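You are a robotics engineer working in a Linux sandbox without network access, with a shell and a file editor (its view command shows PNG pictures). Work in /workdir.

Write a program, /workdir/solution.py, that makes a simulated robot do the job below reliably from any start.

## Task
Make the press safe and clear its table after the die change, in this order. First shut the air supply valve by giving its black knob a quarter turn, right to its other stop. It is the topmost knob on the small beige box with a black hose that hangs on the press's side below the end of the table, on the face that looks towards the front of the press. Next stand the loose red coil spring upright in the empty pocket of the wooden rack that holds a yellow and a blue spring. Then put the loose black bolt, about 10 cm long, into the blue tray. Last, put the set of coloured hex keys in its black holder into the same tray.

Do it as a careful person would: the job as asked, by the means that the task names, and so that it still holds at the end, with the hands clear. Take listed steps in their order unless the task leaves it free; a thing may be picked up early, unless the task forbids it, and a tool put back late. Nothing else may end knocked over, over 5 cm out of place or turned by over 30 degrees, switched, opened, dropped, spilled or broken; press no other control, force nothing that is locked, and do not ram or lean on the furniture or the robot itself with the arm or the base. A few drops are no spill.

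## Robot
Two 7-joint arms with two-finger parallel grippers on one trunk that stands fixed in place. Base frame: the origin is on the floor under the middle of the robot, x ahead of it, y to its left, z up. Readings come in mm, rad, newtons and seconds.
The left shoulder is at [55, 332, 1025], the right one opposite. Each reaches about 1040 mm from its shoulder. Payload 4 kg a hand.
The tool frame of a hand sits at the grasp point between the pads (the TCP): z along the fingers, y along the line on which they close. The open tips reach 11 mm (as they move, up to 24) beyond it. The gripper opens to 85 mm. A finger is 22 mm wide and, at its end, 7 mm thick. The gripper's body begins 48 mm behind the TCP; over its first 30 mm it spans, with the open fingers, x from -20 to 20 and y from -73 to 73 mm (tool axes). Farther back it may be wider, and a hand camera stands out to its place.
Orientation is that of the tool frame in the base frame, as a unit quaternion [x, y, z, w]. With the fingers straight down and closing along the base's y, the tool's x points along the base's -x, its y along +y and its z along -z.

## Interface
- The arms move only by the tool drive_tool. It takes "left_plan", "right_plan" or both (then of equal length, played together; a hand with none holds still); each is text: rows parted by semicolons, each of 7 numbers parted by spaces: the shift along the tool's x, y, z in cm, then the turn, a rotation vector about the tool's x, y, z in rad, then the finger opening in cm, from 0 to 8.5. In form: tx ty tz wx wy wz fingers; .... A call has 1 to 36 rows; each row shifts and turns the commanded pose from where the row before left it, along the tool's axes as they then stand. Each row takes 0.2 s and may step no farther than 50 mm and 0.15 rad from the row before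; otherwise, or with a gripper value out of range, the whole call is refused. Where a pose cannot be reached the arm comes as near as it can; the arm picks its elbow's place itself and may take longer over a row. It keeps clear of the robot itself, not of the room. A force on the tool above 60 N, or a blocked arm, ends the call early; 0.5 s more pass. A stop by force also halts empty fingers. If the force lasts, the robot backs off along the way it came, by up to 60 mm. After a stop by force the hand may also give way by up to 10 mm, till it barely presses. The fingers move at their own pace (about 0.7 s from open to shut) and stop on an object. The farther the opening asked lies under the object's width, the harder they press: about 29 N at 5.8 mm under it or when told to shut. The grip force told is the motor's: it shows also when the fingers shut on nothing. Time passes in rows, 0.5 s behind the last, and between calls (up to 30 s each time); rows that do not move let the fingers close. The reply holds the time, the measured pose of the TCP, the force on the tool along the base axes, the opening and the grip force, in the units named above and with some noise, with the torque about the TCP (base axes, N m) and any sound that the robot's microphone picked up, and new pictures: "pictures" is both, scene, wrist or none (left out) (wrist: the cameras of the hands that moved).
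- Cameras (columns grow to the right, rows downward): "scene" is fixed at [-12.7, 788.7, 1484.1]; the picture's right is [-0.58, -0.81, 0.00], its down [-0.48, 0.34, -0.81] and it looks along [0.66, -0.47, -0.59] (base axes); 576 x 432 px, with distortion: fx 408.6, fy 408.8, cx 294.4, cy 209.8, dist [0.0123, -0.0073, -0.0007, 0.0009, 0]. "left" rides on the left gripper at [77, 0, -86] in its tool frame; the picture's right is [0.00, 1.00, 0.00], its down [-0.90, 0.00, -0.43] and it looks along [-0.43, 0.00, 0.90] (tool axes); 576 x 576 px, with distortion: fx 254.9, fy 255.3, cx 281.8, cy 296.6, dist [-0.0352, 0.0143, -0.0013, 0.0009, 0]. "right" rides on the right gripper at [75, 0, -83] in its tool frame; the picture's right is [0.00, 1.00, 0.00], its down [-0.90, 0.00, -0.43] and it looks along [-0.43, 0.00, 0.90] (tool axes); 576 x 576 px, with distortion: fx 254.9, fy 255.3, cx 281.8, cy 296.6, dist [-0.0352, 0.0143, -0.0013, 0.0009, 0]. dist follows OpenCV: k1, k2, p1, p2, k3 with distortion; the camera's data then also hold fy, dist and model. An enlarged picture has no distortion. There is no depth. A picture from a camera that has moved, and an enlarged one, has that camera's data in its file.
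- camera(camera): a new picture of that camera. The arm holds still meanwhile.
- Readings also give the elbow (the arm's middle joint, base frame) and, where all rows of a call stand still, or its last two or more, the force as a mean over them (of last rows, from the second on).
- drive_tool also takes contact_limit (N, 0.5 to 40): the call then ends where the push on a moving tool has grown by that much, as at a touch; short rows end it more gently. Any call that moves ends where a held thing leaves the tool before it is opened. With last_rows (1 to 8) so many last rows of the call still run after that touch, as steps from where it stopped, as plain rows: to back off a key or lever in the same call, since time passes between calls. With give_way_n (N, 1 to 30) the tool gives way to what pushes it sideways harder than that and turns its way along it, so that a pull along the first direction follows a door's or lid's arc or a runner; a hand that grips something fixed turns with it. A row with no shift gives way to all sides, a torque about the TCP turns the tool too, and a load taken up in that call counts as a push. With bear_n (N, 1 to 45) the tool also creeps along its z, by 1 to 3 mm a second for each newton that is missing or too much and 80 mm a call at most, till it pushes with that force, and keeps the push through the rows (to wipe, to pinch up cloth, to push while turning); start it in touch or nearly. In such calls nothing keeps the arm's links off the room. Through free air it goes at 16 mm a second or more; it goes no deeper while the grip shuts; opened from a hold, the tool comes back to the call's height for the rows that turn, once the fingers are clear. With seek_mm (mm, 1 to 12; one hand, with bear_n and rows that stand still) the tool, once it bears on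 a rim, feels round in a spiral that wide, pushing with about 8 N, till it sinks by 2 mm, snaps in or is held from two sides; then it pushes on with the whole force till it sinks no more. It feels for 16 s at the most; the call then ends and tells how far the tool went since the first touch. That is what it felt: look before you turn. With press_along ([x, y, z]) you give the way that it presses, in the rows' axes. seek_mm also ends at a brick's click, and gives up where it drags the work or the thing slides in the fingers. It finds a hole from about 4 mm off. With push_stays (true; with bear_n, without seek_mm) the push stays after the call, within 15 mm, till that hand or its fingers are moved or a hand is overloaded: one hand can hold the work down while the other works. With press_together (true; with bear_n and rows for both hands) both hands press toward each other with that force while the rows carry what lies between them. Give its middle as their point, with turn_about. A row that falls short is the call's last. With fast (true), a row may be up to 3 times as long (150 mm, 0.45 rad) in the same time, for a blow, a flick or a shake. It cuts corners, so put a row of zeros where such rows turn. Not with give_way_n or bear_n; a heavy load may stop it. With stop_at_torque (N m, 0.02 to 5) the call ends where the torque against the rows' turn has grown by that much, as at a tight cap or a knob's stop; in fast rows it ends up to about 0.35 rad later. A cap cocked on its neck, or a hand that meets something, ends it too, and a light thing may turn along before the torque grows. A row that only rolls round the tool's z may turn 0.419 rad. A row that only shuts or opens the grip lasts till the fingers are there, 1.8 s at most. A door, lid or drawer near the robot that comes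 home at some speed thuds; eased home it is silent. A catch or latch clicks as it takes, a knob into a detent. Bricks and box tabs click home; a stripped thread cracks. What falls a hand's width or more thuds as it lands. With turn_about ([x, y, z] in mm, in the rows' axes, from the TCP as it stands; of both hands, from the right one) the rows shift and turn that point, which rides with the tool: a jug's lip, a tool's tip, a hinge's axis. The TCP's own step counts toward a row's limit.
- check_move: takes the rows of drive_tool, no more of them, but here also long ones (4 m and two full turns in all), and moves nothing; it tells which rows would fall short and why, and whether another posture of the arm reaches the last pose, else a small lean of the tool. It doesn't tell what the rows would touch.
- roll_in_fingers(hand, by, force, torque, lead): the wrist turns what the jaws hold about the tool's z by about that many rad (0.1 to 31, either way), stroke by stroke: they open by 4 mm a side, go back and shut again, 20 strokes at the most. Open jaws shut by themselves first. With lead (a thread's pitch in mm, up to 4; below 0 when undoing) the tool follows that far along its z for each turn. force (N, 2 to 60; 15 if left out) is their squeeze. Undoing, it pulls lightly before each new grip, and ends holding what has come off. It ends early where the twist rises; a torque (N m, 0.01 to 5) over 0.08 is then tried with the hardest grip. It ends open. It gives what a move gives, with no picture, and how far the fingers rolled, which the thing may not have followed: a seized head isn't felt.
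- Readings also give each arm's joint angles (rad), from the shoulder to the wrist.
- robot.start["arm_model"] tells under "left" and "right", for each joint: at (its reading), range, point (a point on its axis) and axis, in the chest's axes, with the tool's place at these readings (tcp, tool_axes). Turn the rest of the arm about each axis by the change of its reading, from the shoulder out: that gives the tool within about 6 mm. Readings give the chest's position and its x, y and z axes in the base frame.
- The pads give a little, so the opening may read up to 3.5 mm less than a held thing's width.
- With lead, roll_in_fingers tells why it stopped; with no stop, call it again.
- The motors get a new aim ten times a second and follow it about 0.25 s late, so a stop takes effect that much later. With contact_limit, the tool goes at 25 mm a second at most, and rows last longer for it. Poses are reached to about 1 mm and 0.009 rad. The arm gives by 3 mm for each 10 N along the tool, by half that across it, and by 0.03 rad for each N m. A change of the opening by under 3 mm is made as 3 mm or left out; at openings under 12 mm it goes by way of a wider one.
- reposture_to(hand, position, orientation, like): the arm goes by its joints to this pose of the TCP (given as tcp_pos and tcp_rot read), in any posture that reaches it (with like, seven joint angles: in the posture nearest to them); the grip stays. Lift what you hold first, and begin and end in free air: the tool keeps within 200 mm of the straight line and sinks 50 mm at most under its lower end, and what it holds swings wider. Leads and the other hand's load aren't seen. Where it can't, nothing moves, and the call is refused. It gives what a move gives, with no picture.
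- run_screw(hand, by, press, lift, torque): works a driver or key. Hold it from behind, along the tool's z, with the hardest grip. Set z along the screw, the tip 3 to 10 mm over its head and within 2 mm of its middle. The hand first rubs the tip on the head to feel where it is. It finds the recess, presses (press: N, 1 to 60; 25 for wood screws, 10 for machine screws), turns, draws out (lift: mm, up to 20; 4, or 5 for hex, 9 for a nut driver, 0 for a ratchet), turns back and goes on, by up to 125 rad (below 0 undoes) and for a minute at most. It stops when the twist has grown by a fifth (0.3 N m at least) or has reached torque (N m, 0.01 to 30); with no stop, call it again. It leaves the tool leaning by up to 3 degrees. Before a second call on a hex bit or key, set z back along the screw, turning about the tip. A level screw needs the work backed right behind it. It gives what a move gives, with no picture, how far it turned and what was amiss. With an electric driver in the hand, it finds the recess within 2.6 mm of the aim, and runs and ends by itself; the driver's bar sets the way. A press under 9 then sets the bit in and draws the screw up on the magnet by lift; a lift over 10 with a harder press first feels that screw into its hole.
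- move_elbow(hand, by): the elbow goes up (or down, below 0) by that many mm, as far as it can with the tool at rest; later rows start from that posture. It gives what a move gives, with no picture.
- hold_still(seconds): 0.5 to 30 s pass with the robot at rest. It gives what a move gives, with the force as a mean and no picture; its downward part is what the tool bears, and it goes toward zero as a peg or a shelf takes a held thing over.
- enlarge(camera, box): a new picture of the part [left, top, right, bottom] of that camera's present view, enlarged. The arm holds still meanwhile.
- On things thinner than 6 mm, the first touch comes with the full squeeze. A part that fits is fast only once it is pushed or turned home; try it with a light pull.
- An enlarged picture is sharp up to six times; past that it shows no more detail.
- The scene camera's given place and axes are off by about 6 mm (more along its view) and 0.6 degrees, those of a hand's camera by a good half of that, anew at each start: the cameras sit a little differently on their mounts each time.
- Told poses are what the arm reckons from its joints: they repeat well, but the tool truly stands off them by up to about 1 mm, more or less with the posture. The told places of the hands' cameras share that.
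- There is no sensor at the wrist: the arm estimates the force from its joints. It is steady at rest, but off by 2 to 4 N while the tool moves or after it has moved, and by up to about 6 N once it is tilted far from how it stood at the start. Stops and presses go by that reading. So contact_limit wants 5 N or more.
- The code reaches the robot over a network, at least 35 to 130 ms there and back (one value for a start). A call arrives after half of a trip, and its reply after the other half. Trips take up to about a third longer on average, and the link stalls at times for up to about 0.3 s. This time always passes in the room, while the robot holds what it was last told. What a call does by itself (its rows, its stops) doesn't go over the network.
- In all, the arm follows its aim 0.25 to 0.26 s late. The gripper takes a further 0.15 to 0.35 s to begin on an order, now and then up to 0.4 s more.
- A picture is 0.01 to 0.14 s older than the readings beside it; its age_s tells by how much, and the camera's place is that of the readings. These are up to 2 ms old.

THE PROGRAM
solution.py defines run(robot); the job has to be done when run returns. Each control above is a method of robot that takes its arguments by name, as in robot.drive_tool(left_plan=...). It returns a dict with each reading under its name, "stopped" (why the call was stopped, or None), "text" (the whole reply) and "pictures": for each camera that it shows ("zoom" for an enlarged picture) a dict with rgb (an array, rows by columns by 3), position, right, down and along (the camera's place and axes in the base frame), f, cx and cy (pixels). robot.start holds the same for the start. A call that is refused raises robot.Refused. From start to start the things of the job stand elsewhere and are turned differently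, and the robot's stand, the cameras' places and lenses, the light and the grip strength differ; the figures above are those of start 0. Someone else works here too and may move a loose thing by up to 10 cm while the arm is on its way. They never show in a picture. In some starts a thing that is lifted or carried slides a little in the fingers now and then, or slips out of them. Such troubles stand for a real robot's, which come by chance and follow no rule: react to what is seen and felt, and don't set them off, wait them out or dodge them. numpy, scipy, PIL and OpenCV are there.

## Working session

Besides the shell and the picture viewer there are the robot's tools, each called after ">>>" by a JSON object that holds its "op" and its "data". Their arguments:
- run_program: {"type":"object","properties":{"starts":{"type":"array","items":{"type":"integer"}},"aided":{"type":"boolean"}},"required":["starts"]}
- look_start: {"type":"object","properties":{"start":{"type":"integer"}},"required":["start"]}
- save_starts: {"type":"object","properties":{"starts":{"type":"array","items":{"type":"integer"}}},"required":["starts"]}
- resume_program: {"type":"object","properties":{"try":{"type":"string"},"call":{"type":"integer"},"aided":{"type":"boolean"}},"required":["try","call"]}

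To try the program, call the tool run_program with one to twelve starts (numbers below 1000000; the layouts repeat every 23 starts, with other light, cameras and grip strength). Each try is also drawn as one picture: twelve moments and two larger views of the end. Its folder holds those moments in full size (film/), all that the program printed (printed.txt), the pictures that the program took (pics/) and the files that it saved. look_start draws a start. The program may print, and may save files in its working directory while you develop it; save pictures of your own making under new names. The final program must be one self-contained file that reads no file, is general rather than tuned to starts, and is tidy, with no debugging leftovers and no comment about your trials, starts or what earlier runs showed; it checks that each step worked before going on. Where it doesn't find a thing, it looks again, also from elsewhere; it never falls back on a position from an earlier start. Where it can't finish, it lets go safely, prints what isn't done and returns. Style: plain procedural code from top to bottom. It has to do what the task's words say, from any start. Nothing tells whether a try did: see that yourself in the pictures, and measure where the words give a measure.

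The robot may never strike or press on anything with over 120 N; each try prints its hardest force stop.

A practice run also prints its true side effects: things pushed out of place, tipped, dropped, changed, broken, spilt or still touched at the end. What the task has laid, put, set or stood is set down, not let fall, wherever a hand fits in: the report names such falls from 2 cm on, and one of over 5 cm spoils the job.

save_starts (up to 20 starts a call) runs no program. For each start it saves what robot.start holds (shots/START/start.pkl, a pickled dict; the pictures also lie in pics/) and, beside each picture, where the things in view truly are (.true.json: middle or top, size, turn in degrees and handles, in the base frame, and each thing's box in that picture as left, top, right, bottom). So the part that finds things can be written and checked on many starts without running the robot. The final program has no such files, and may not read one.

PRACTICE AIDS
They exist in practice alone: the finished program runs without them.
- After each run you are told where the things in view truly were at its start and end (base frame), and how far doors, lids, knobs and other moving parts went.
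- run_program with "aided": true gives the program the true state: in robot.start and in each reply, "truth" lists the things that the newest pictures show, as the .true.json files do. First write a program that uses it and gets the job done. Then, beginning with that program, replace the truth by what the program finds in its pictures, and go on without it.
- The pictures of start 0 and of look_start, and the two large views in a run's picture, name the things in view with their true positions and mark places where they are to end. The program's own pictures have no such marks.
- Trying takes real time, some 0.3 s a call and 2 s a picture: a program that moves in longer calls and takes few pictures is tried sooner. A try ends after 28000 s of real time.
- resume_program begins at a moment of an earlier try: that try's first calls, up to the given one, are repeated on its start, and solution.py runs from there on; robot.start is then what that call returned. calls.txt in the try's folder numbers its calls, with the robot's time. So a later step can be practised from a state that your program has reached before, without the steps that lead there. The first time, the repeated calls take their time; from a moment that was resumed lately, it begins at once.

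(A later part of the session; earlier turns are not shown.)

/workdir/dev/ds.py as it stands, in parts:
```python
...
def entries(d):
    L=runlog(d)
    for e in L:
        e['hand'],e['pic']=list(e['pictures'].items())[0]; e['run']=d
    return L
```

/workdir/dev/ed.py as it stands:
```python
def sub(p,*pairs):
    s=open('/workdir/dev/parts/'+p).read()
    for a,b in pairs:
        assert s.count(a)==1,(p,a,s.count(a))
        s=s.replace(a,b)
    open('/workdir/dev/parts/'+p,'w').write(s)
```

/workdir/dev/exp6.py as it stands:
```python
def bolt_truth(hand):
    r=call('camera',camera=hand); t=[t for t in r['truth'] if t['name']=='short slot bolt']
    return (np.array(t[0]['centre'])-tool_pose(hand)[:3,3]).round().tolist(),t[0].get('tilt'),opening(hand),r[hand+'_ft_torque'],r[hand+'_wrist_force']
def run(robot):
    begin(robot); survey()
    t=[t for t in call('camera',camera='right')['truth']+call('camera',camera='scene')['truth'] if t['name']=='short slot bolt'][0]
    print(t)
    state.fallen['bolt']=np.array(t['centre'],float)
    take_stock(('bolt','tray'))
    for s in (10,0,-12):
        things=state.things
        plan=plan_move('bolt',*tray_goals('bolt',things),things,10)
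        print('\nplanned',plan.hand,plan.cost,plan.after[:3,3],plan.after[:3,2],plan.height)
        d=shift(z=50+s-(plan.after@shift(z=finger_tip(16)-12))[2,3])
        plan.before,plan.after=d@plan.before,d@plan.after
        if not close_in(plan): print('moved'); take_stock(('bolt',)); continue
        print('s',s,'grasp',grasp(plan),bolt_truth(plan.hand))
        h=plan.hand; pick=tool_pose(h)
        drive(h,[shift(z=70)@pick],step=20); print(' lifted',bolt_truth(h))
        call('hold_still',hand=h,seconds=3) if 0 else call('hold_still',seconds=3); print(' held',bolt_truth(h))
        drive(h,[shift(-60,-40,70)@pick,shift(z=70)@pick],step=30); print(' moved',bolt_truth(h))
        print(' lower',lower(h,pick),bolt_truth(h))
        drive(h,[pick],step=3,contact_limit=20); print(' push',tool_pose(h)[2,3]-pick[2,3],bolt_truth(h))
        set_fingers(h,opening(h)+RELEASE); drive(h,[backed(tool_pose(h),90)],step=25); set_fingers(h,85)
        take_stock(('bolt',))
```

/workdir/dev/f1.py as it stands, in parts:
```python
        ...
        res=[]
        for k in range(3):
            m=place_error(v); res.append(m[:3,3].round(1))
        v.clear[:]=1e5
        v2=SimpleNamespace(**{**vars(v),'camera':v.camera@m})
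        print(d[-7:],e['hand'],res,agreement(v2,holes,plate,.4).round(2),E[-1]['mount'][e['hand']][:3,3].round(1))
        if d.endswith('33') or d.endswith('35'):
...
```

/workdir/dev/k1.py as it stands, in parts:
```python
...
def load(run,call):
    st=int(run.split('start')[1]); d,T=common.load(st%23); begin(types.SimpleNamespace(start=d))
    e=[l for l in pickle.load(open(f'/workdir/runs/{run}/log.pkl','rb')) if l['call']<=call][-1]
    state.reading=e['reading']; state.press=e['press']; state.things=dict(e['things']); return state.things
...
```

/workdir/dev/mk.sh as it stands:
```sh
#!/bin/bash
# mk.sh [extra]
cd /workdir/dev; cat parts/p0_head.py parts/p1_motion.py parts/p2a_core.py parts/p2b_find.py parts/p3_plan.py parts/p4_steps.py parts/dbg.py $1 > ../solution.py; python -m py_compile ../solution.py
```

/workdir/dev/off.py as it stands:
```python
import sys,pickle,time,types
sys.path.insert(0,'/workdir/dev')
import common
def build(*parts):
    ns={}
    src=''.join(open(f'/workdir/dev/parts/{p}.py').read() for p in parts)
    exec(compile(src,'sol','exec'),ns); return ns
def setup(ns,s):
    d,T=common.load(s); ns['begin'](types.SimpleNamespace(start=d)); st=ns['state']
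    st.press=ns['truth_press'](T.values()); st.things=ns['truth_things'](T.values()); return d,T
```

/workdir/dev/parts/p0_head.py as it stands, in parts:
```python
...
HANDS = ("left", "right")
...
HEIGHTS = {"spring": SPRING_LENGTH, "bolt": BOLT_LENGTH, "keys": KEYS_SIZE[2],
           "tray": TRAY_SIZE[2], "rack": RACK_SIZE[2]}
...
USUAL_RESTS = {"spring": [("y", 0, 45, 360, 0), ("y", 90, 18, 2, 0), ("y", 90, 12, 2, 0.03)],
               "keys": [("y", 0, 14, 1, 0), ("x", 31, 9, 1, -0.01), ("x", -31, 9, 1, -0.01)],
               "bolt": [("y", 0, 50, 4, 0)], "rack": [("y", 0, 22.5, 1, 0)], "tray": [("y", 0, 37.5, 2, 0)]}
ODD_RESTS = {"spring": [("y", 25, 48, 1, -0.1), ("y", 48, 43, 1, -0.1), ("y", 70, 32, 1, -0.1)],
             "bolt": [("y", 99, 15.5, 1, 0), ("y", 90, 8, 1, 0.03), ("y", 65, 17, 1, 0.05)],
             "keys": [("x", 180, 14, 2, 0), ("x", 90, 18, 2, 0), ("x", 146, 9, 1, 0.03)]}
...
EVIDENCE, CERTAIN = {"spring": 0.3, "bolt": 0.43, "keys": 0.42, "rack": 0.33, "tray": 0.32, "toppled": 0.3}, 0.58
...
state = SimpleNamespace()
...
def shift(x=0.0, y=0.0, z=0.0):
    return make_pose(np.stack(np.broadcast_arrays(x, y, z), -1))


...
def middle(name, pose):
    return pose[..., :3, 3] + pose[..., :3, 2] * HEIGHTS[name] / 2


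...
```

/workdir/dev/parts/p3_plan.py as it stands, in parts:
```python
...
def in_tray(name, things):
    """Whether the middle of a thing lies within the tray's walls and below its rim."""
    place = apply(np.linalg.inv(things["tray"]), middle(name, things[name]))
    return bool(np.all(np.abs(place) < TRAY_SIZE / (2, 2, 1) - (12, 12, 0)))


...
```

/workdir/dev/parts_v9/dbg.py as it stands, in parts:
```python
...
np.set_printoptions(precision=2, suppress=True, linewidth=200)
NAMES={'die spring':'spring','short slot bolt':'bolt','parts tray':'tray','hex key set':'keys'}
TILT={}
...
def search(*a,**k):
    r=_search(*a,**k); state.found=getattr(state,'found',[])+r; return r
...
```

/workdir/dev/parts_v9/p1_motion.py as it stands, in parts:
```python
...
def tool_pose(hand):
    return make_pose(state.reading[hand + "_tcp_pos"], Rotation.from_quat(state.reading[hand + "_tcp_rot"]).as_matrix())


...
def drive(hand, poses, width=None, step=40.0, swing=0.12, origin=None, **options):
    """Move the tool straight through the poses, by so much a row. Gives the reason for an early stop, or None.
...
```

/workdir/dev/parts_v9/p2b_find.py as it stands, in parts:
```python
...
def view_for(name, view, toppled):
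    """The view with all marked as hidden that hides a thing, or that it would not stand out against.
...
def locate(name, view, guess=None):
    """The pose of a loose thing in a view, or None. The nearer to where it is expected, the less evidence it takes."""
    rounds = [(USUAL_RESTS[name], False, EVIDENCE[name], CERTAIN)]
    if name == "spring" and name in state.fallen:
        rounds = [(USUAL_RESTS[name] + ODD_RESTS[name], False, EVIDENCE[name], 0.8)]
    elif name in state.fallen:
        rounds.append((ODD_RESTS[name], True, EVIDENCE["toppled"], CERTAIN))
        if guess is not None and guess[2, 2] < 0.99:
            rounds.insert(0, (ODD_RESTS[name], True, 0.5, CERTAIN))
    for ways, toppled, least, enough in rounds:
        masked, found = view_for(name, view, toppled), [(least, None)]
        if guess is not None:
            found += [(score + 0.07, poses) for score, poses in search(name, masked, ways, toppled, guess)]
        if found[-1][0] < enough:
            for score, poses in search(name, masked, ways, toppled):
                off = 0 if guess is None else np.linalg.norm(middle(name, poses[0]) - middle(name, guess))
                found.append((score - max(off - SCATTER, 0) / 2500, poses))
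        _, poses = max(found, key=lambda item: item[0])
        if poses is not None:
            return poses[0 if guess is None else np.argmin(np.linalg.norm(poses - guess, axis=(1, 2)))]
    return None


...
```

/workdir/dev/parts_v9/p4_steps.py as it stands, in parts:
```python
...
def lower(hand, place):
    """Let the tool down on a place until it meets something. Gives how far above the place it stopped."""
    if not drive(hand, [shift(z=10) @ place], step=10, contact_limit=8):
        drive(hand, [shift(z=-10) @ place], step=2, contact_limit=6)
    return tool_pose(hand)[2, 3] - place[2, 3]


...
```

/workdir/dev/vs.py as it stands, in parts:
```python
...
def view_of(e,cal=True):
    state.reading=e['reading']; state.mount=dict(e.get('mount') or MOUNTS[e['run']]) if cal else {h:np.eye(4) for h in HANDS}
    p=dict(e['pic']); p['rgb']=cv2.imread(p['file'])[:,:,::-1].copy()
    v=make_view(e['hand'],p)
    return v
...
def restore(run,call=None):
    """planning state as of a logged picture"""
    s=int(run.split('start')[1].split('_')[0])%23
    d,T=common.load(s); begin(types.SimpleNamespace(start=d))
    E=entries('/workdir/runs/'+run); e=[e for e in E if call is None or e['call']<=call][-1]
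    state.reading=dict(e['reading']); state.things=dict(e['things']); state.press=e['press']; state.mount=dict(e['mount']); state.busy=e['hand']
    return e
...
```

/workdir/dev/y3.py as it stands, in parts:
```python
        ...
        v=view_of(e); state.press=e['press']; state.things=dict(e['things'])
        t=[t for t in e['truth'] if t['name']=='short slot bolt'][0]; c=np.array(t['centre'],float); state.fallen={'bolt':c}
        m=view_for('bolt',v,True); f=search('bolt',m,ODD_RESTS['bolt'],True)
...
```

View /workdir/dev/t.png

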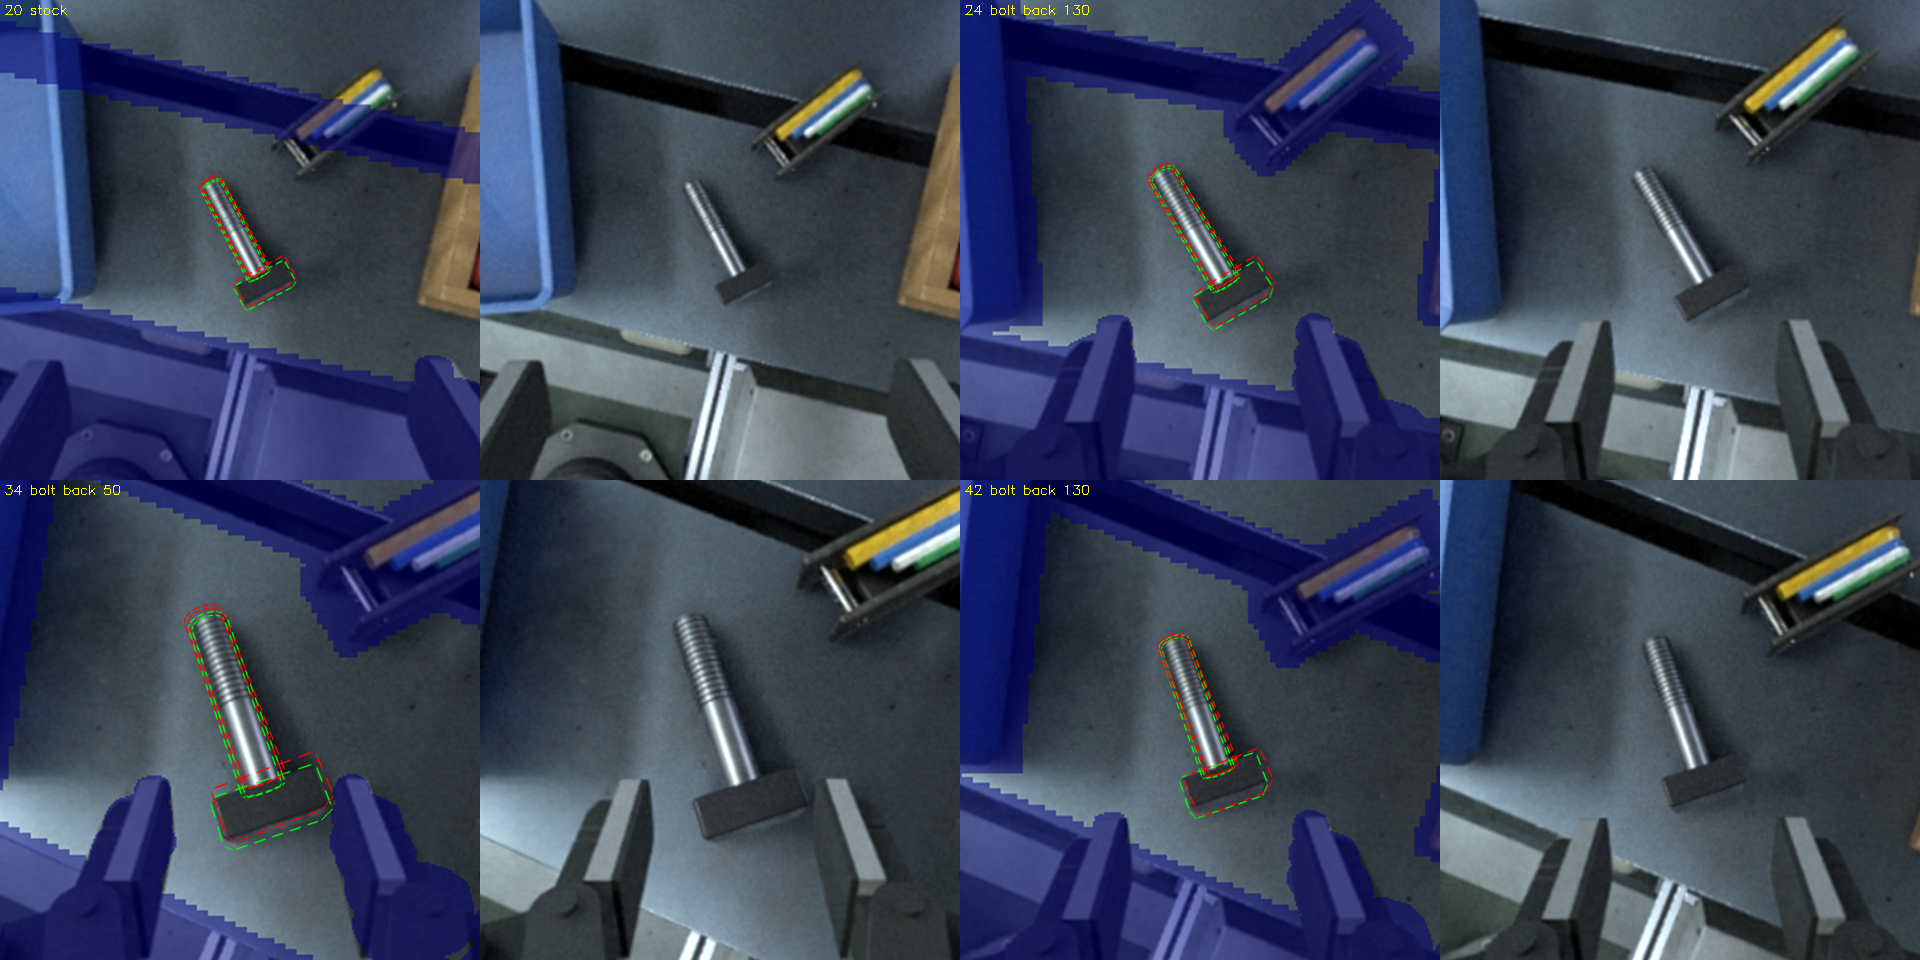

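```bash
cd /workdir/dev; cat > y1.py <<'EOF'
from vs import *
import sys,glob
name=sys.argv[1]; full={'bolt':'short slot bolt','keys':'hex key set'}[name]; rng=np.random.default_rng(1); jobs=[]
for f in sorted(glob.glob('/workdir/runs/*/log.pkl')):
    run=f.split('/')[-2]
    if int(run[:3])<21: continue
    try: E=entries('/workdir/runs/'+run)
    except Exception as ex: continue
    for e in E:
        if e.get('press') is None or not e.get('things') or e['hand'] not in HANDS: continue
        t=[t for t in e['truth'] or [] if t['name']==full]
        tag=e['tag']
        if not t or not (tag in('stock','again') or tag.startswith(name+' back') or tag==name+' left'): continue
        jobs.append((run,e,t[0]))
lying=[j for j in jobs if j[2].get('tilt',0)>40]; up=[j for j in jobs if j[2].get('tilt',0)<40 and int(j[0][:3])>=40 and j[1]['tag'].startswith(name)]
print(len(lying),len(up))
pick=[lying[i] for i in rng.permutation(len(lying))[:(25 if name=='keys' else 0)]]+[up[i] for i in rng.permutation(len(up))[:(45 if name=='keys' else 110)]]
for run,e,t in pick:
    v=view_of(e); state.press=e['press']; state.things={k:p for k,p in e['things'].items()}; c=np.array(t['centre'],float)
    state.fallen={name:c+np.r_[rng.normal(size=2)*10,0]}
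    out=[]
    for ways,top in((USUAL_RESTS[name],False),(ODD_RESTS[name],True)):
        f=search(name,view_for(name,v,top),ways,top)
        s,p=max(f,key=lambda x:x[0]) if f else (0,[np.eye(4)])
        out+=[float(s),np.linalg.norm(middle(name,p[0])-c)]
    print(run,e['call'],e['tag'].replace(' ','_'),t.get('tilt',0),int('tray' in state.things and in_tray(name,{**state.things,name:shift(*c)@shift(z=-HEIGHTS[name]/2)})),*['%.2f'%x for x in out],flush=True)
EOF
cp o1.txt ob1.txt; cp o2.txt ob2.txt
(OMP_NUM_THREADS=1 timeout 560 python y1.py bolt > o1.txt 2>&1 &  OMP_NUM_THREADS=1 timeout 560 python y1.py keys > o2.txt 2>&1; wait); wc -l o1.txt o2.txt
echo bolt; awk 'NF==9{print $0, $8-$6}' o1.txt | sort -k10 -g -r | head -12; echo keys; awk 'NF==9 && $4>40' o2.txt;  awk 'NF==9 && $4<40{print $0, $8-$6}' o2.txt | sort -k10 -g -r | head -14
```

```text
  76 o1.txt
  59 o2.txt
 135 total
bolt
060_start1046 87 bolt_left 0 1 0.35 13.24 0.32 122.93 -0.03
070_start2028 86 bolt_left 0 1 0.40 1.08 0.36 126.73 -0.04
068_start2018 86 bolt_left 0 1 0.41 0.71 0.36 131.97 -0.05
068_start2020 85 bolt_left 0 1 0.49 1.92 0.39 46.06 -0.1
068_start2012 87 bolt_left 0 1 0.39 2.29 0.29 110.57 -0.1
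060_start1039 87 bolt_left 0 1 0.43 0.65 0.33 123.02 -0.1
060_start1037 89 bolt_left 0 1 0.57 1.32 0.47 43.94 -0.1
070_start2026 81 bolt_back_50 0 0 0.43 1.73 0.30 52.10 -0.13
060_start1036 93 bolt_left 0 1 0.54 5.83 0.40 42.82 -0.14
068_start2021 105 bolt_left 0 1 0.50 3.12 0.34 43.58 -0.16
060_start1049 90 bolt_left 0 1 0.53 5.21 0.37 52.26 -0.16
060_start1037 75 bolt_back_130 0 0 0.46 1.55 0.30 49.01 -0.16
keys
025_start28 64 stock 90 0 0.22 300.69 0.38 0.87
025_start28 54 keys_back_130 90 0 0.22 141.77 0.51 2.15
034_start1018 150 keys_back_50 180 0 0.36 386.05 0.44 14.14
025_start28 22 stock 146 0 0.25 5.74 0.33 3.55
025_start28 85 keys_back_130 90 0 0.28 141.50 0.53 0.45
034_start1018 160 stock 180 0 0.35 254.37 0.40 5.69
025_start28 79 stock 90 0 0.22 193.34 0.44 6.18
034_start1018 176 keys_left 180 0 0.36 439.72 0.44 3.44
021_start28 137 stock 146 0 0.32 313.04 0.35 4.75
034_start1018 158 keys_left 180 0 0.47 353.60 0.35 7.10
025_start28 68 keys_back_130 90 0 0.22 147.34 0.53 1.38
021_start28 130 keys_left 146 0 0.25 456.02 0.55 2.15
025_start28 49 keys_back_130 90 0 0.21 144.66 0.51 1.45
021_start28 146 stock 146 0 0.24 11.97 0.34 6.72
021_start28 144 stock 146 0 0.32 6.71 0.37 0.66
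034_start1019 112 keys_back_50 90 0 0.19 106.44 0.51 1.00
025_start28 77 keys_left 90 0 0.27 283.42 0.50 0.57
025_start28 56 keys_back_50 90 0 0.40 295.43 0.57 2.80
034_start1019 110 keys_back_130 90 0 0.29 287.97 0.51 1.78
025_start28 87 keys_back_50 90 0 0.49 315.34 0.51 1.91
034_start1018 144 stock 180 0 0.34 241.74 0.58 4.62
025_start28 70 keys_back_50 90 0 0.40 295.58 0.53 3.45
034_start1018 148 keys_back_130 180 0 0.25 392.60 0.54 3.55
021_start28 133 stock 146 0 0.25 12.48 0.33 2.18
025_start28 30 keys_back_130 146 0 0.30 6.25 0.56 2.24
060_start1036 196 keys_left 0 0 0.58 0.57 0.51 2.58 -0.07
068_start2012 149 keys_left 0 1 0.79 1.62 0.69 2.08 -0.1
059_start491 119 keys_back_130 0 0 0.46 122.83 0.36 9.46 -0.1
059_start491 227 keys_left 0 0 0.51 0.45 0.40 12.61 -0.11
060_start1051 186 keys_left 0 1 0.71 1.43 0.59 12.07 -0.12
059_start491 171 keys_back_130 0 0 0.65 1.77 0.52 2.14 -0.13
068_start2015 160 keys_back_130 0 0 0.66 0.45 0.52 4.18 -0.14
059_start491 309 keys_back_50 0 0 0.52 6.69 0.38 3.27 -0.14
059_start491 161 keys_left 0 0 0.53 2.99 0.39 13.41 -0.14
070_start2026 168 keys_back_130 0 0 0.63 2.50 0.48 23.51 -0.15
060_start1049 111 keys_back_130 0 0 0.48 3.40 0.32 3.03 -0.16
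059_start491 149 keys_back_50 0 0 0.54 6.41 0.38 2.03 -0.16
068_start2015 162 keys_back_50 0 0 0.70 0.47 0.53 3.63 -0.17
067_start2012 55 keys_left 0 0 0.65 1.12 0.48 24.60 -0.17
```

```bash
cd /workdir/dev; python - <<'EOF'
from ed import sub
sub('p2b_find.py',('''    rounds = [(USUAL_RESTS[name], False, EVIDENCE[name], CERTAIN)]
''','''    rounds, matches = [(USUAL_RESTS[name], False, EVIDENCE[name], CERTAIN)], [(0, None)]
'''),('''        if guess is not None and guess[2, 2] < 0.99:
            rounds.insert(0, (ODD_RESTS[name], True, 0.5, CERTAIN))
''',''),
('''        masked, found = view_for(name, view, toppled), [(least, None)]
        if guess is not None:
            found += [(score + 0.07, poses) for score, poses in search(name, masked, ways, toppled, guess)]
        if found[-1][0] < enough:
''','''        masked, found = view_for(name, view, toppled), []
        if guess is not None:
            found += [(score + 0.07, poses) for score, poses in search(name, masked, ways, toppled, guess)]
        if all(score < enough for score, _ in found):
'''),
('''        _, poses = max(found, key=lambda item: item[0])
        if poses is not None:
            return poses[0 if guess is None else np.argmin(np.linalg.norm(poses - guess, axis=(1, 2)))]
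    return None
''','''        matches += [(score, poses) for score, poses in found if score > least]
        if any(score >= enough for score, _ in matches):
            break
    _, poses = max(matches, key=lambda match: match[0])
    if poses is None:
        return None
    return poses[0 if guess is None else np.argmin(np.linalg.norm(poses - guess, axis=(1, 2)))]
'''))
EOF
./mk.sh exp6.py
```

```text
(no output)
```

>>> {"op": "resume_program", "data": {"try": "069_start2028", "call": 178, "aided": true}}

```text
start 2028: the program crashed; ended at 446 s after 29 calls; force stops 0; side effects: nut tray was pushed out of place; tbolt is still touched; picture: runs/074_start2028/film.png
truly, at the start (base frame, mm): air supply valve middle [626.0, -37.0, 533.0], turned to 45.0 degrees (shut -45.0, open 45.0); die spring middle [721.0, -188.0, 945.0], turned 91.0 degrees; free spring pocket top [765.0, -360.0, 911.0], turned 90.0 degrees; short slot bolt middle [717.0, -56.0, 950.0], turned 50.0 degrees; parts tray middle [914.0, 38.0, 937.0], turned 109.0 degrees; hex key set middle [848.0, -220.0, 914.0], turned 142.0 degrees
truly, at the end (base frame, mm): air supply valve middle [626.0, -37.0, 533.0], turned to -45.0 degrees (shut -45.0, open 45.0); die spring middle [763.0, -359.0, 957.0], turned 77.0 degrees; short slot bolt middle [741.0, -168.0, 916.0], turned -139.0 degrees; parts tray middle [750.0, 42.0, 937.0], turned 108.0 degrees; hex key set middle [848.0, -220.0, 914.0], turned 142.0 degrees; spring rack middle [823.0, -360.0, 922.0], turned 180.0 degrees; die spring middle [823.0, -360.0, 957.0], turned 90.0 degrees; die spring middle [881.0, -360.0, 957.0], turned 90.0 degrees; small step block middle [1056.0, -140.0, 917.0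], turned -155.0 degrees; rear heel block middle [1145.0, -300.0, 909.0], turned 180.0 degrees
truly, parts that move: air supply valve turns from -45 (shut) to 45 (open) degrees: 45 at the start, -45 to 45 on the way, -45 at the end
{'name': 'short slot bolt', 'centre': [741.0, -167.0, 916.0], 'size': [42.0, 42.0, 100.0], 'yaw': -139.0, 'tilt': 99, 'foot_top_z': [887.0, 944.0]}

planned right 10.039266777689363 [-16.35  -0.    56.13] [ 0.72 -0.    0.69] 1024.6868736389997
move-bolt/r/c10/t35 Traceback (most recent call last):
  File "<frozen runpy>", line 203, in _run_module_as_main
  File "<frozen runpy>", line 88, in _run_code
  File "solution.py", line 1733, in run
    print('s',s,'grasp',grasp(plan),bolt_truth(plan.hand))
                                    ~~~~~~~~~~^^^^^^^^^^^
  File "solution.py", line 1719, in bolt_truth
    return (np.array(t[0]['centre'])-tool_pose(hand)[:3,3]).round().tolist(),t[0].get('tilt'),opening(hand),r[hand+'_ft_torque'],r[hand+'_wrist_force']
                                                                                                            ~^^^^^^^^^^^^^^^^^^^
KeyError: 'right_ft_torque'
```

```bash
cd /workdir/dev; sed -i "s/r\[hand+'_ft_torque'\],r\[hand+'_wrist_force'\]/state.reading[hand+'_ft_torque'],state.reading[hand+'_wrist_force']/" exp6.py; ./mk.sh exp6.py
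```

```text
(no output)
```

>>> {"op": "resume_program", "data": {"try": "069_start2028", "call": 178, "aided": true}}

```text
start 2028: the program ran to its end; ended at 568 s after 95 calls; force stops 0; side effects: nut tray was pushed out of place; picture: runs/075_start2028/film.png
truly, at the start (base frame, mm): air supply valve middle [626.0, -37.0, 533.0], turned to 45.0 degrees (shut -45.0, open 45.0); die spring middle [721.0, -188.0, 945.0], turned 91.0 degrees; free spring pocket top [765.0, -360.0, 911.0], turned 90.0 degrees; short slot bolt middle [717.0, -56.0, 950.0], turned 50.0 degrees; parts tray middle [914.0, 38.0, 937.0], turned 109.0 degrees; hex key set middle [848.0, -220.0, 914.0], turned 142.0 degrees
truly, at the end (base frame, mm): air supply valve middle [626.0, -37.0, 533.0], turned to -45.0 degrees (shut -45.0, open 45.0); die spring middle [763.0, -359.0, 957.0], turned 77.0 degrees; free spring pocket top [765.0, -360.0, 911.0], turned 90.0 degrees; short slot bolt middle [742.0, -168.0, 916.0], turned -137.0 degrees; parts tray middle [750.0, 42.0, 937.0], turned 108.0 degrees; hex key set middle [848.0, -220.0, 914.0], turned 142.0 degrees; die spring middle [823.0, -360.0, 957.0], turned 90.0 degrees; spring rack middle [823.0, -360.0, 922.0], turned 180.0 degrees; die spring middle [881.0, -360.0, 957.0], turned 90.0 degrees
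truly, parts that move: air supply valve turns from -45 (shut) to 45 (open) degrees: 45 at the start, -45 to 45 on the way, -45 at the end
{'name': 'short slot bolt', 'centre': [741.0, -167.0, 916.0], 'size': [42.0, 42.0, 100.0], 'yaw': -139.0, 'tilt': 99, 'foot_top_z': [887.0, 944.0]}

planned right 10.031633000679658 [-16.35   0.    56.13] [ 0.72 -0.    0.69] 1024.6868736389997
move-bolt/r/c10/t35 s 10 grasp True ([-3.0, -2.0, -15.0], 99, 16.0, [-0.06, -0.08, -0.03], [-1.5, 1.1, 1.6])
 lifted ([-4.0, -3.0, -17.0], 96, 16.0, [-0.27, -0.25, -0.01], [-0.2, 2.2, -3.3])
 held ([-3.0, -3.0, -16.0], 96, 16.0, [0.07, -0.18, 0.0], [-0.4, 0.2, -2.9])
 moved ([-4.0, -2.0, -16.0], 96, 16.0, [-0.04, -0.21, -0.07], [-0.9, 0.5, -2.4])
 lower 0.5 ([-3.0, -2.0, -16.0], 99, 16.0, [0.06, -0.27, 0.04], [-0.5, 0.6, -3.5])
 push 0.7999999999999545 ([-4.0, -2.0, -16.0], 99, 16.0, [0.04, -0.18, 0.08], [0.0, 0.9, -2.3])

planned right 10.03593827903236 [-16.35   0.    56.13] [ 0.72 -0.    0.69] 1024.6868736389997
move-bolt/r/c10/t35 s 0 grasp True ([4.0, 4.0, -17.0], 99, 16.0, [-0.32, -0.18, 0.15], [-1.0, 1.1, 1.5])
 lifted ([4.0, 4.0, -18.0], 99, 16.0, [0.05, -0.04, -0.12], [-0.7, 1.7, -2.9])
 held ([4.0, 4.0, -17.0], 99, 16.0, [-0.15, -0.25, -0.07], [-1.3, 1.6, -2.3])
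 moved ([4.0, 4.0, -17.0], 99, 16.0, [-0.25, -0.2, 0.11], [-1.2, 1.6, -2.2])
 lower 0.20000000000004547 ([4.0, 4.0, -17.0], 99, 16.0, [-0.15, -0.13, 0.31], [-0.7, 0.9, -0.1])
 push 0.2999999999999545 ([4.0, 4.0, -17.0], 98, 16.0, [0.05, 0.02, 0.08], [0.4, 0.9, 0.3])

planned right 10.04412317961934 [-16.35   0.    56.13] [0.72 0.   0.69] 1024.6868736389997
move-bolt/r/c10/t35 s -12 grasp False ([12.0, 11.0, -19.0], 99, 42.3, [-0.17, -0.01, 0.02], [0.0, 1.1, 2.3])
 lifted ([13.0, 12.0, -19.0], 99, 42.0, [-0.31, -0.04, 0.08], [-0.8, 1.3, -2.5])
 held ([13.0, 11.0, -20.0], 99, 42.0, [-0.23, 0.07, 0.16], [-0.4, 1.3, -2.5])
 moved ([12.0, 12.0, -19.0], 99, 42.0, [-0.29, -0.19, 0.12], [-1.2, 1.3, -3.2])
 lower 1.5 ([12.0, 12.0, -20.0], 99, 42.0, [0.1, -0.07, 0.2], [-1.3, -0.1, -0.8])
 push 1.5 ([12.0, 11.0, -20.0], 99, 42.0, [0.14, -0.24, 0.07], [-0.7, -1.1, 1.8])
```

```bash
cd /workdir/dev; python - <<'EOF'
s=open('exp6.py').read()
s=s.replace("for s in (10,0,-12):","for s,lim in ((28,8),(28,15),(38,15)):")
s=s.replace("""        drive(h,[shift(-60,-40,70)@pick,shift(z=70)@pick],step=30); print(' moved',bolt_truth(h))
        print(' lower',lower(h,pick),bolt_truth(h))
        drive(h,[pick],step=3,contact_limit=20); print(' push',tool_pose(h)[2,3]-pick[2,3],bolt_truth(h))
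""","""        for k in range(3):
            stop=drive(h,[shift(z=10)@pick],step=10,contact_limit=lim); print(' lower',lim,bool(stop),round(tool_pose(h)[2,3]-pick[2,3]),bolt_truth(h))
            if not stop: break
        print(' rest',lower(h,pick),bolt_truth(h))
""").replace("shift(z=70)@pick],step=20","shift(z=90)@pick],step=20")
open('exp7.py','w').write(s)
EOF
./mk.sh exp7.py
```

```text
(no output)
```

>>> {"op": "resume_program", "data": {"try": "069_start2028", "call": 178, "aided": true}}

```text
start 2028: the program ran to its end; ended at 555 s after 94 calls; force stops 0; side effects: nut tray was pushed out of place; picture: runs/076_start2028/film.png
truly, at the start (base frame, mm): air supply valve middle [626.0, -37.0, 533.0], turned to 45.0 degrees (shut -45.0, open 45.0); die spring middle [721.0, -188.0, 945.0], turned 91.0 degrees; free spring pocket top [765.0, -360.0, 911.0], turned 90.0 degrees; short slot bolt middle [717.0, -56.0, 950.0], turned 50.0 degrees; parts tray middle [914.0, 38.0, 937.0], turned 109.0 degrees; hex key set middle [848.0, -220.0, 914.0], turned 142.0 degrees
truly, at the end (base frame, mm): air supply valve middle [626.0, -37.0, 533.0], turned to -45.0 degrees (shut -45.0, open 45.0); die spring middle [763.0, -359.0, 957.0], turned 77.0 degrees; free spring pocket top [765.0, -360.0, 911.0], turned 90.0 degrees; short slot bolt middle [760.0, -155.0, 916.0], turned -136.0 degrees; parts tray middle [750.0, 42.0, 937.0], turned 108.0 degrees; hex key set middle [848.0, -220.0, 914.0], turned 142.0 degrees; die spring middle [823.0, -360.0, 957.0], turned 90.0 degrees; spring rack middle [823.0, -360.0, 922.0], turned 180.0 degrees; die spring middle [881.0, -360.0, 957.0], turned 90.0 degrees
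truly, parts that move: air supply valve turns from -45 (shut) to 45 (open) degrees: 45 at the start, -45 to 45 on the way, -45 at the end
{'name': 'short slot bolt', 'centre': [741.0, -167.0, 916.0], 'size': [42.0, 42.0, 100.0], 'yaw': -139.0, 'tilt': 99, 'foot_top_z': [887.0, 944.0]}

planned right 10.035196672042588 [-16.35   0.    56.13] [ 0.72 -0.    0.69] 1024.6868736389997
move-bolt/r/c10/t35 s 28 grasp True ([-16.0, -13.0, -13.0], 99, 16.0, [-0.25, 0.08, 0.34], [-0.4, 0.5, 0.6])
 lifted ([-12.0, -11.0, -37.0], 56, 15.6, [0.07, -0.22, 0.16], [-0.9, 0.4, -3.1])
 held ([-12.0, -11.0, -37.0], 56, 15.6, [-0.09, -0.05, 0.02], [-0.8, 0.8, -3.0])
 lower 8 True 56 ([-12.0, -10.0, -37.0], 56, 15.6, [-0.09, -0.19, 0.27], [-0.5, 1.3, -1.3])
 lower 8 True 54 ([-14.0, -12.0, -35.0], 59, 15.6, [0.07, -0.18, 0.16], [-0.5, 0.1, -2.7])
 lower 8 True 53 ([-14.0, -11.0, -35.0], 60, 15.6, [0.11, -0.17, 0.1], [-1.0, 0.1, -2.5])
 rest 51.799999999999955 ([-13.0, -12.0, -34.0], 61, 15.6, [0.03, 0.15, 0.17], [0.1, 0.8, -2.4])

planned right 10.045995298970254 [-16.35  -0.    56.13] [ 0.72 -0.    0.69] 1024.6868736389997
move-bolt/r/c10/t35 s 28 grasp True ([-16.0, -14.0, -12.0], 99, 16.0, [0.01, -0.2, 0.0], [-1.2, 1.2, 1.2])
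 lifted ([-12.0, -11.0, -37.0], 56, 15.6, [0.04, -0.04, -0.03], [-0.1, 0.9, -3.4])
 held ([-12.0, -10.0, -37.0], 56, 15.6, [-0.06, -0.21, -0.07], [-0.6, 0.8, -3.0])
 lower 15 True 53 ([-13.0, -11.0, -33.0], 63, 15.6, [-0.14, -0.17, 0.08], [-0.9, 0.8, -2.1])
 lower 15 False 13 ([-16.0, -14.0, -17.0], 90, 15.6, [-0.22, 0.01, -0.15], [1.0, 2.6, 4.3])
 rest -1.7000000000000455 ([-15.0, -14.0, -9.0], 102, 15.6, [0.01, -0.04, -0.01], [0.1, 1.4, -0.3])

planned right 10.041324128785085 [-16.35   0.    56.13] [0.72 0.   0.69] 1024.6868736389997
move-bolt/r/c10/t35 s 38 grasp True ([-24.0, -23.0, -11.0], 99, 16.0, [-0.32, -0.2, 0.02], [-0.9, 1.0, 1.7])
 lifted ([-16.0, -14.0, -49.0], 47, 15.6, [-0.03, -0.32, -0.08], [-1.1, 1.0, -2.7])
 held ([-17.0, -14.0, -48.0], 48, 15.6, [-0.15, -0.13, 0.03], [-0.6, 0.8, -2.6])
 lower 15 False 12 ([-24.0, -22.0, -16.0], 94, 15.6, [-0.23, 0.26, -0.07], [1.2, 2.2, 4.6])
 rest 0.8999999999999773 ([-24.0, -21.0, -10.0], 102, 15.6, [-0.23, -0.12, -0.14], [-0.6, 3.0, 0.7])
```

```bash
cd /workdir/dev; cat mc2.py; python - <<'EOF'
import pickle,glob,collections,numpy as np
C=collections.defaultdict(list)
for f in sorted(glob.glob('/workdir/runs/*/log.pkl')):
    try: L=pickle.load(open(f,'rb'))
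    except Exception as e: continue
    for e in L:
        if e.get('tag','').endswith(' over'):
            n=e['tag'].split()[0]; full={'keys':'hex key set','bolt':'short slot bolt','spring':'die spring'}.get(n)
            h=list(e['pictures'])[0]; p=np.array(e['reading'][h+'_tcp_pos'])
            for t in e.get('truth') or []:
                if t['name']==full and np.linalg.norm(t['centre']-p)<70:
                    C[n].append((t.get('tilt',0),round(float(np.linalg.norm((t['centre']-p)[:2]))),round(t['centre'][2]-p[2]),f.split('/')[-2]))
for n,v in C.items():
    print(n,len(v),collections.Counter(x[0] for x in v)); print('  ',sorted(v)[-8:]); print('  far',sorted(v,key=lambda x:x[1])[-6:]); print('  low',sorted(v,key=lambda x:x[2])[:6])
EOF
```

```text
from mc import *
def settle(n,p):
    if n!='keys': return p
    q=np.linalg.inv(state.press)@footing(n,p); d=q[0,3]-np.array(SLOTS); k=np.argmin(np.abs(d))
    if abs(d[k])<13 and abs(q[0,0])<0.2:
        yaw=np.sign(q[1,0])*np.pi/2; s=np.random.default_rng(int(abs(q[1,3])*100)).choice((-1,1))
        return state.press@shift(SLOTS[k],q[1,3],TABLE_Z+9)@spin('z',yaw)@spin('x',s*np.radians(31))@shift(z=-14)
    return p
def level(n,p): return footing(n,p)@plain_rest(n,p) if n=='keys' and p[2,2]<.99 else p
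def push(n,th,rng):
    for _ in range(80):
        a=rng.uniform(0,2*np.pi); r=rng.uniform(30,100)
        p=jitter(shift(r*np.cos(a),r*np.sin(a))@level(n,th[n]),0,8,rng); q=apply(np.linalg.inv(state.press),p[:3,3]); m=100 if n=='tray' else 45
        if balls_gap(p,thing_balls(n),room_solids((n,'table',*(riders(th) if n=='tray' else ()))))[0]>8 and q[0]>24+m and q[1]<198-m:
            p=settle(n,p); renew(n,p); return f"<{n}{r*np.cos(a):+.0f}{r*np.sin(a):+.0f}{'S' if p[2,2]<.99 else ''}>"
    return '<>'
def trial(seed,target):
    rng=np.random.default_rng(seed); off.setup(ns,seed%23)
    for h in HANDS: state.reading[h+'_joint angles']=LOOKOUT
    M=shift(*rng.uniform(-4,4,2)); state.press=M@state.press
    th=state.things={k:M@v for k,v in state.things.items()}
    log=[]; ok=True; t0=time.time(); wait=0 if target!='keys' else int(rng.random()<.25)
    steps=[(in_pocket,plan_spring)]+[(partial(in_tray,n),partial(plan_into_tray,n)) for n in ('bolt','keys')]+[(lambda t:state.tray_home is None or tray_is_back(t),plan_tray_back)]
    if target=='spring': steps=steps[:1]
    else: th['spring']=pocket(th); steps=steps[1:2] if target=='bolt' else steps[1:]
    if target!='tray' and wait==0: log.append(push(target,th,rng)); wait=-1
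    for done,choose in steps:
        state.tried=[]
        for attempt in range(10):
            if done(th): break
            state.tolerated=EASY+attempt/2
            p=choose(th)
            if not p: log.append('NONE'); break
            if p.name==target:
                wait-=1
                if wait==-1: log.append(push(target,th,rng)); continue
            tool=th[p.name]@p.before
            log.append(f"{'D' if p.after is None else ''}{p.name}/{p.hand[0]}/c{p.cost:.0f}/t{np.degrees(np.arccos(-tool[2,2])):.0f}"+('!' if tool[2,0]<0 else ''))
            if p.name=='tray' and state.tray_home is None: state.tray_home=th['tray']
            state.busy=p.hand
            if p.after is None: state.tried.append(tool)
            g=level(p.name,p.goal); g=at_height(g,TABLE_Z) if p.after is None and p.name=='keys' else g
            renew(p.name,settle(p.name,jitter(g,*((6,6) if p.after is None else (3.5,10) if p.name=='bolt' else (2.5,1)),rng)) if g[2,3]<902 else g)
        if not done(th):
            ok=False; pickle.dump((state.press,th,state.tray_home),open(f'mc_fail_{seed}.pkl','wb')); break
        log.append('|')
    print('OK  ' if ok else 'FAIL',seed,seed%23,' '.join(log),f'{time.time()-t0:.0f}s',flush=True)
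if __name__=='__main__':
    for seed in (range(int(sys.argv[2]),int(sys.argv[3])) if ',' not in sys.argv[2] else map(int,sys.argv[2].strip(',').split(','))): trial(seed,sys.argv[1])Traceback (most recent call last):
  File "<stdin>", line 9, in <module>
KeyError: 'scene_tcp_pos'
```

```bash
cd /workdir/dev; cat mc.py | head -30; python - <<'EOF'
import pickle,glob,collections,numpy as np
C=collections.defaultdict(list)
for f in sorted(glob.glob('/workdir/runs/*/log.pkl')):
    try: L=pickle.load(open(f,'rb'))
    except Exception as e: continue
    for e in L:
        h=list(e['pictures'])[0]
        if e.get('tag','').endswith(' over') and h!='scene':
            n=e['tag'].split()[0]; full={'keys':'hex key set','bolt':'short slot bolt','spring':'die spring'}.get(n)
            p=np.array(e['reading'][h+'_tcp_pos'])
            for t in e.get('truth') or []:
                if t['name']==full and np.linalg.norm(t['centre']-p)<70:
                    C[n].append((t.get('tilt',0),round(float(np.linalg.norm((t['centre']-p)[:2]))),round(t['centre'][2]-p[2]),f.split('/')[-2]))
for n,v in C.items():
    print(n,len(v),collections.Counter(x[0] for x in v)); print('  ',sorted(v)[-8:]); print('  far',sorted(v,key=lambda x:x[1])[-6:]); print('  low',sorted(v,key=lambda x:x[2])[:6])
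EOF
```

```text
import sys,pickle,time,types,os
os.environ['OMP_NUM_THREADS']='1'; os.environ['OPENBLAS_NUM_THREADS']='1'
import numpy as np
import off,common
ns=off.build('p0_head','p1_motion','p2a_core','p2b_find','p3_plan','p4_steps','dbg'); globals().update(ns)
def jitter(pose,s,a,rng):
    return shift(*rng.normal(0,s,2))@make_pose(pose[:3,3])@spin('z',np.radians(rng.normal(0,a)))@make_pose(rotation=pose[:3,:3])
def init(seed,disturb):
    rng=np.random.default_rng(seed); off.setup(ns,seed%23)
    for h in HANDS: state.reading[h+'_joint angles']=LOOKOUT
    M=shift(*rng.uniform(-4,4,2)); state.press=M@state.press
    th=state.things={k:M@v for k,v in state.things.items()}
    th['spring']=pocket(th)
    what=''
    if disturb:
        for _ in range(50):
            n=rng.choice(['bolt','keys','tray'],p=(.4,.4,.2)); a=rng.uniform(0,2*np.pi); r=rng.uniform(30,100)
            p=jitter(shift(r*np.cos(a),r*np.sin(a))@th[n],0,10,rng); q=apply(np.linalg.inv(state.press),p[:3,3]); m=100 if n=='tray' else 45
            if balls_gap(p,thing_balls(n),room_solids((n,'table')))[0]>8 and q[0]>24+m and q[1]<198-m and (n=='tray' or np.abs(q[0]-SLOTS).min()>15):
                th[n]=p; what=f'{n}{r*np.cos(a):+.0f}{r*np.sin(a):+.0f}'; break
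    return rng,what
def trial(seed,disturb):
    rng,what=init(seed,disturb); th=state.things; log=[]; ok=True; t0=time.time()
    steps=[(partial(in_tray,n),partial(plan_into_tray,n)) for n in ('bolt','keys')]+[(lambda t:state.tray_home is None or tray_is_back(t),plan_tray_back)]
    for done,choose in steps:
        state.tried=[]
        for attempt in range(10):
            if done(th): break
            state.tolerated=EASY+attempt/2
            p=choose(th)
spring 165 Counter({0: 93, 1: 67, 4: 2, 2: 1, 5: 1, 180: 1})
   [(1, 8, -32, '029_start461'), (1, 10, -32, '009_start5'), (1, 13, -35, '026_start80'), (2, 9, -37, '009_start6'), (4, 7, -38, '033_start1006'), (4, 13, -20, '023_start76'), (5, 13, -19, '023_start69'), (180, 11, -19, '023_start81')]
  far [(0, 11, -18, '023_start73'), (180, 11, -19, '023_start81'), (5, 13, -19, '023_start69'), (4, 13, -20, '023_start76'), (1, 13, -35, '026_start80'), (0, 15, -39, '021_start33')]
  low [(1, 7, -44, '015_start3'), (1, 7, -40, '015_start16'), (0, 5, -40, '016_start4'), (0, 6, -40, '017_start13'), (0, 5, -40, '017_start19'), (1, 6, -40, '017_start20')]
bolt 177 Counter({0: 115, 1: 60, 84: 1, 9: 1})
   [(1, 11, -37, '027_start107'), (1, 11, -37, '033_start1009'), (1, 11, -37, '033_start1009'), (1, 12, -37, '017_start13'), (1, 12, -34, '015_start6'), (1, 17, -41, '021_start33'), (9, 4, -63, '034_start1022'), (84, 12, -16, '023_start81')]
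  far [(1, 12, -34, '015_start6'), (1, 12, -37, '017_start13'), (84, 12, -16, '023_start81'), (0, 12, -35, '029_start466'), (0, 12, -37, '033_start1009'), (1, 17, -41, '021_start33')]
  low [(9, 4, -63, '034_start1022'), (1, 8, -48, '031_start499'), (0, 11, -47, '027_start106'), (0, 8, -45, '016_start9'), (0, 6, -43, '009_start12'), (1, 8, -43, '016_start3')]
keys 172 Counter({0: 109, 1: 42, 2: 8, 3: 5, 5: 2, 7: 1, 8: 1, 10: 1, 179: 1, 90: 1, 4: 1})
   [(4, 6, -23, '060_start1039'), (5, 6, -26, '027_start109'), (5, 11, -18, '021_start31'), (7, 12, -20, '031_start243'), (8, 11, -20, '031_start496'), (10, 9, -20, '034_start1013'), (90, 8, -14, '034_start1019'), (179, 2, -16, '034_start1018')]
  far [(1, 20, -16, '060_start1041'), (1, 20, -16, '060_start1051'), (0, 22, -16, '016_start3'), (3, 26, -15, '015_start16'), (0, 27, -13, '015_start0'), (2, 36, -7, '014_start1')]
  low [(5, 6, -26, '027_start109'), (4, 6, -23, '060_start1039'), (2, 7, -22, '070_start2028'), (2, 5, -21, '014_start1'), (3, 5, -21, '031_start485'), (2, 2, -21, '031_start503')]
```

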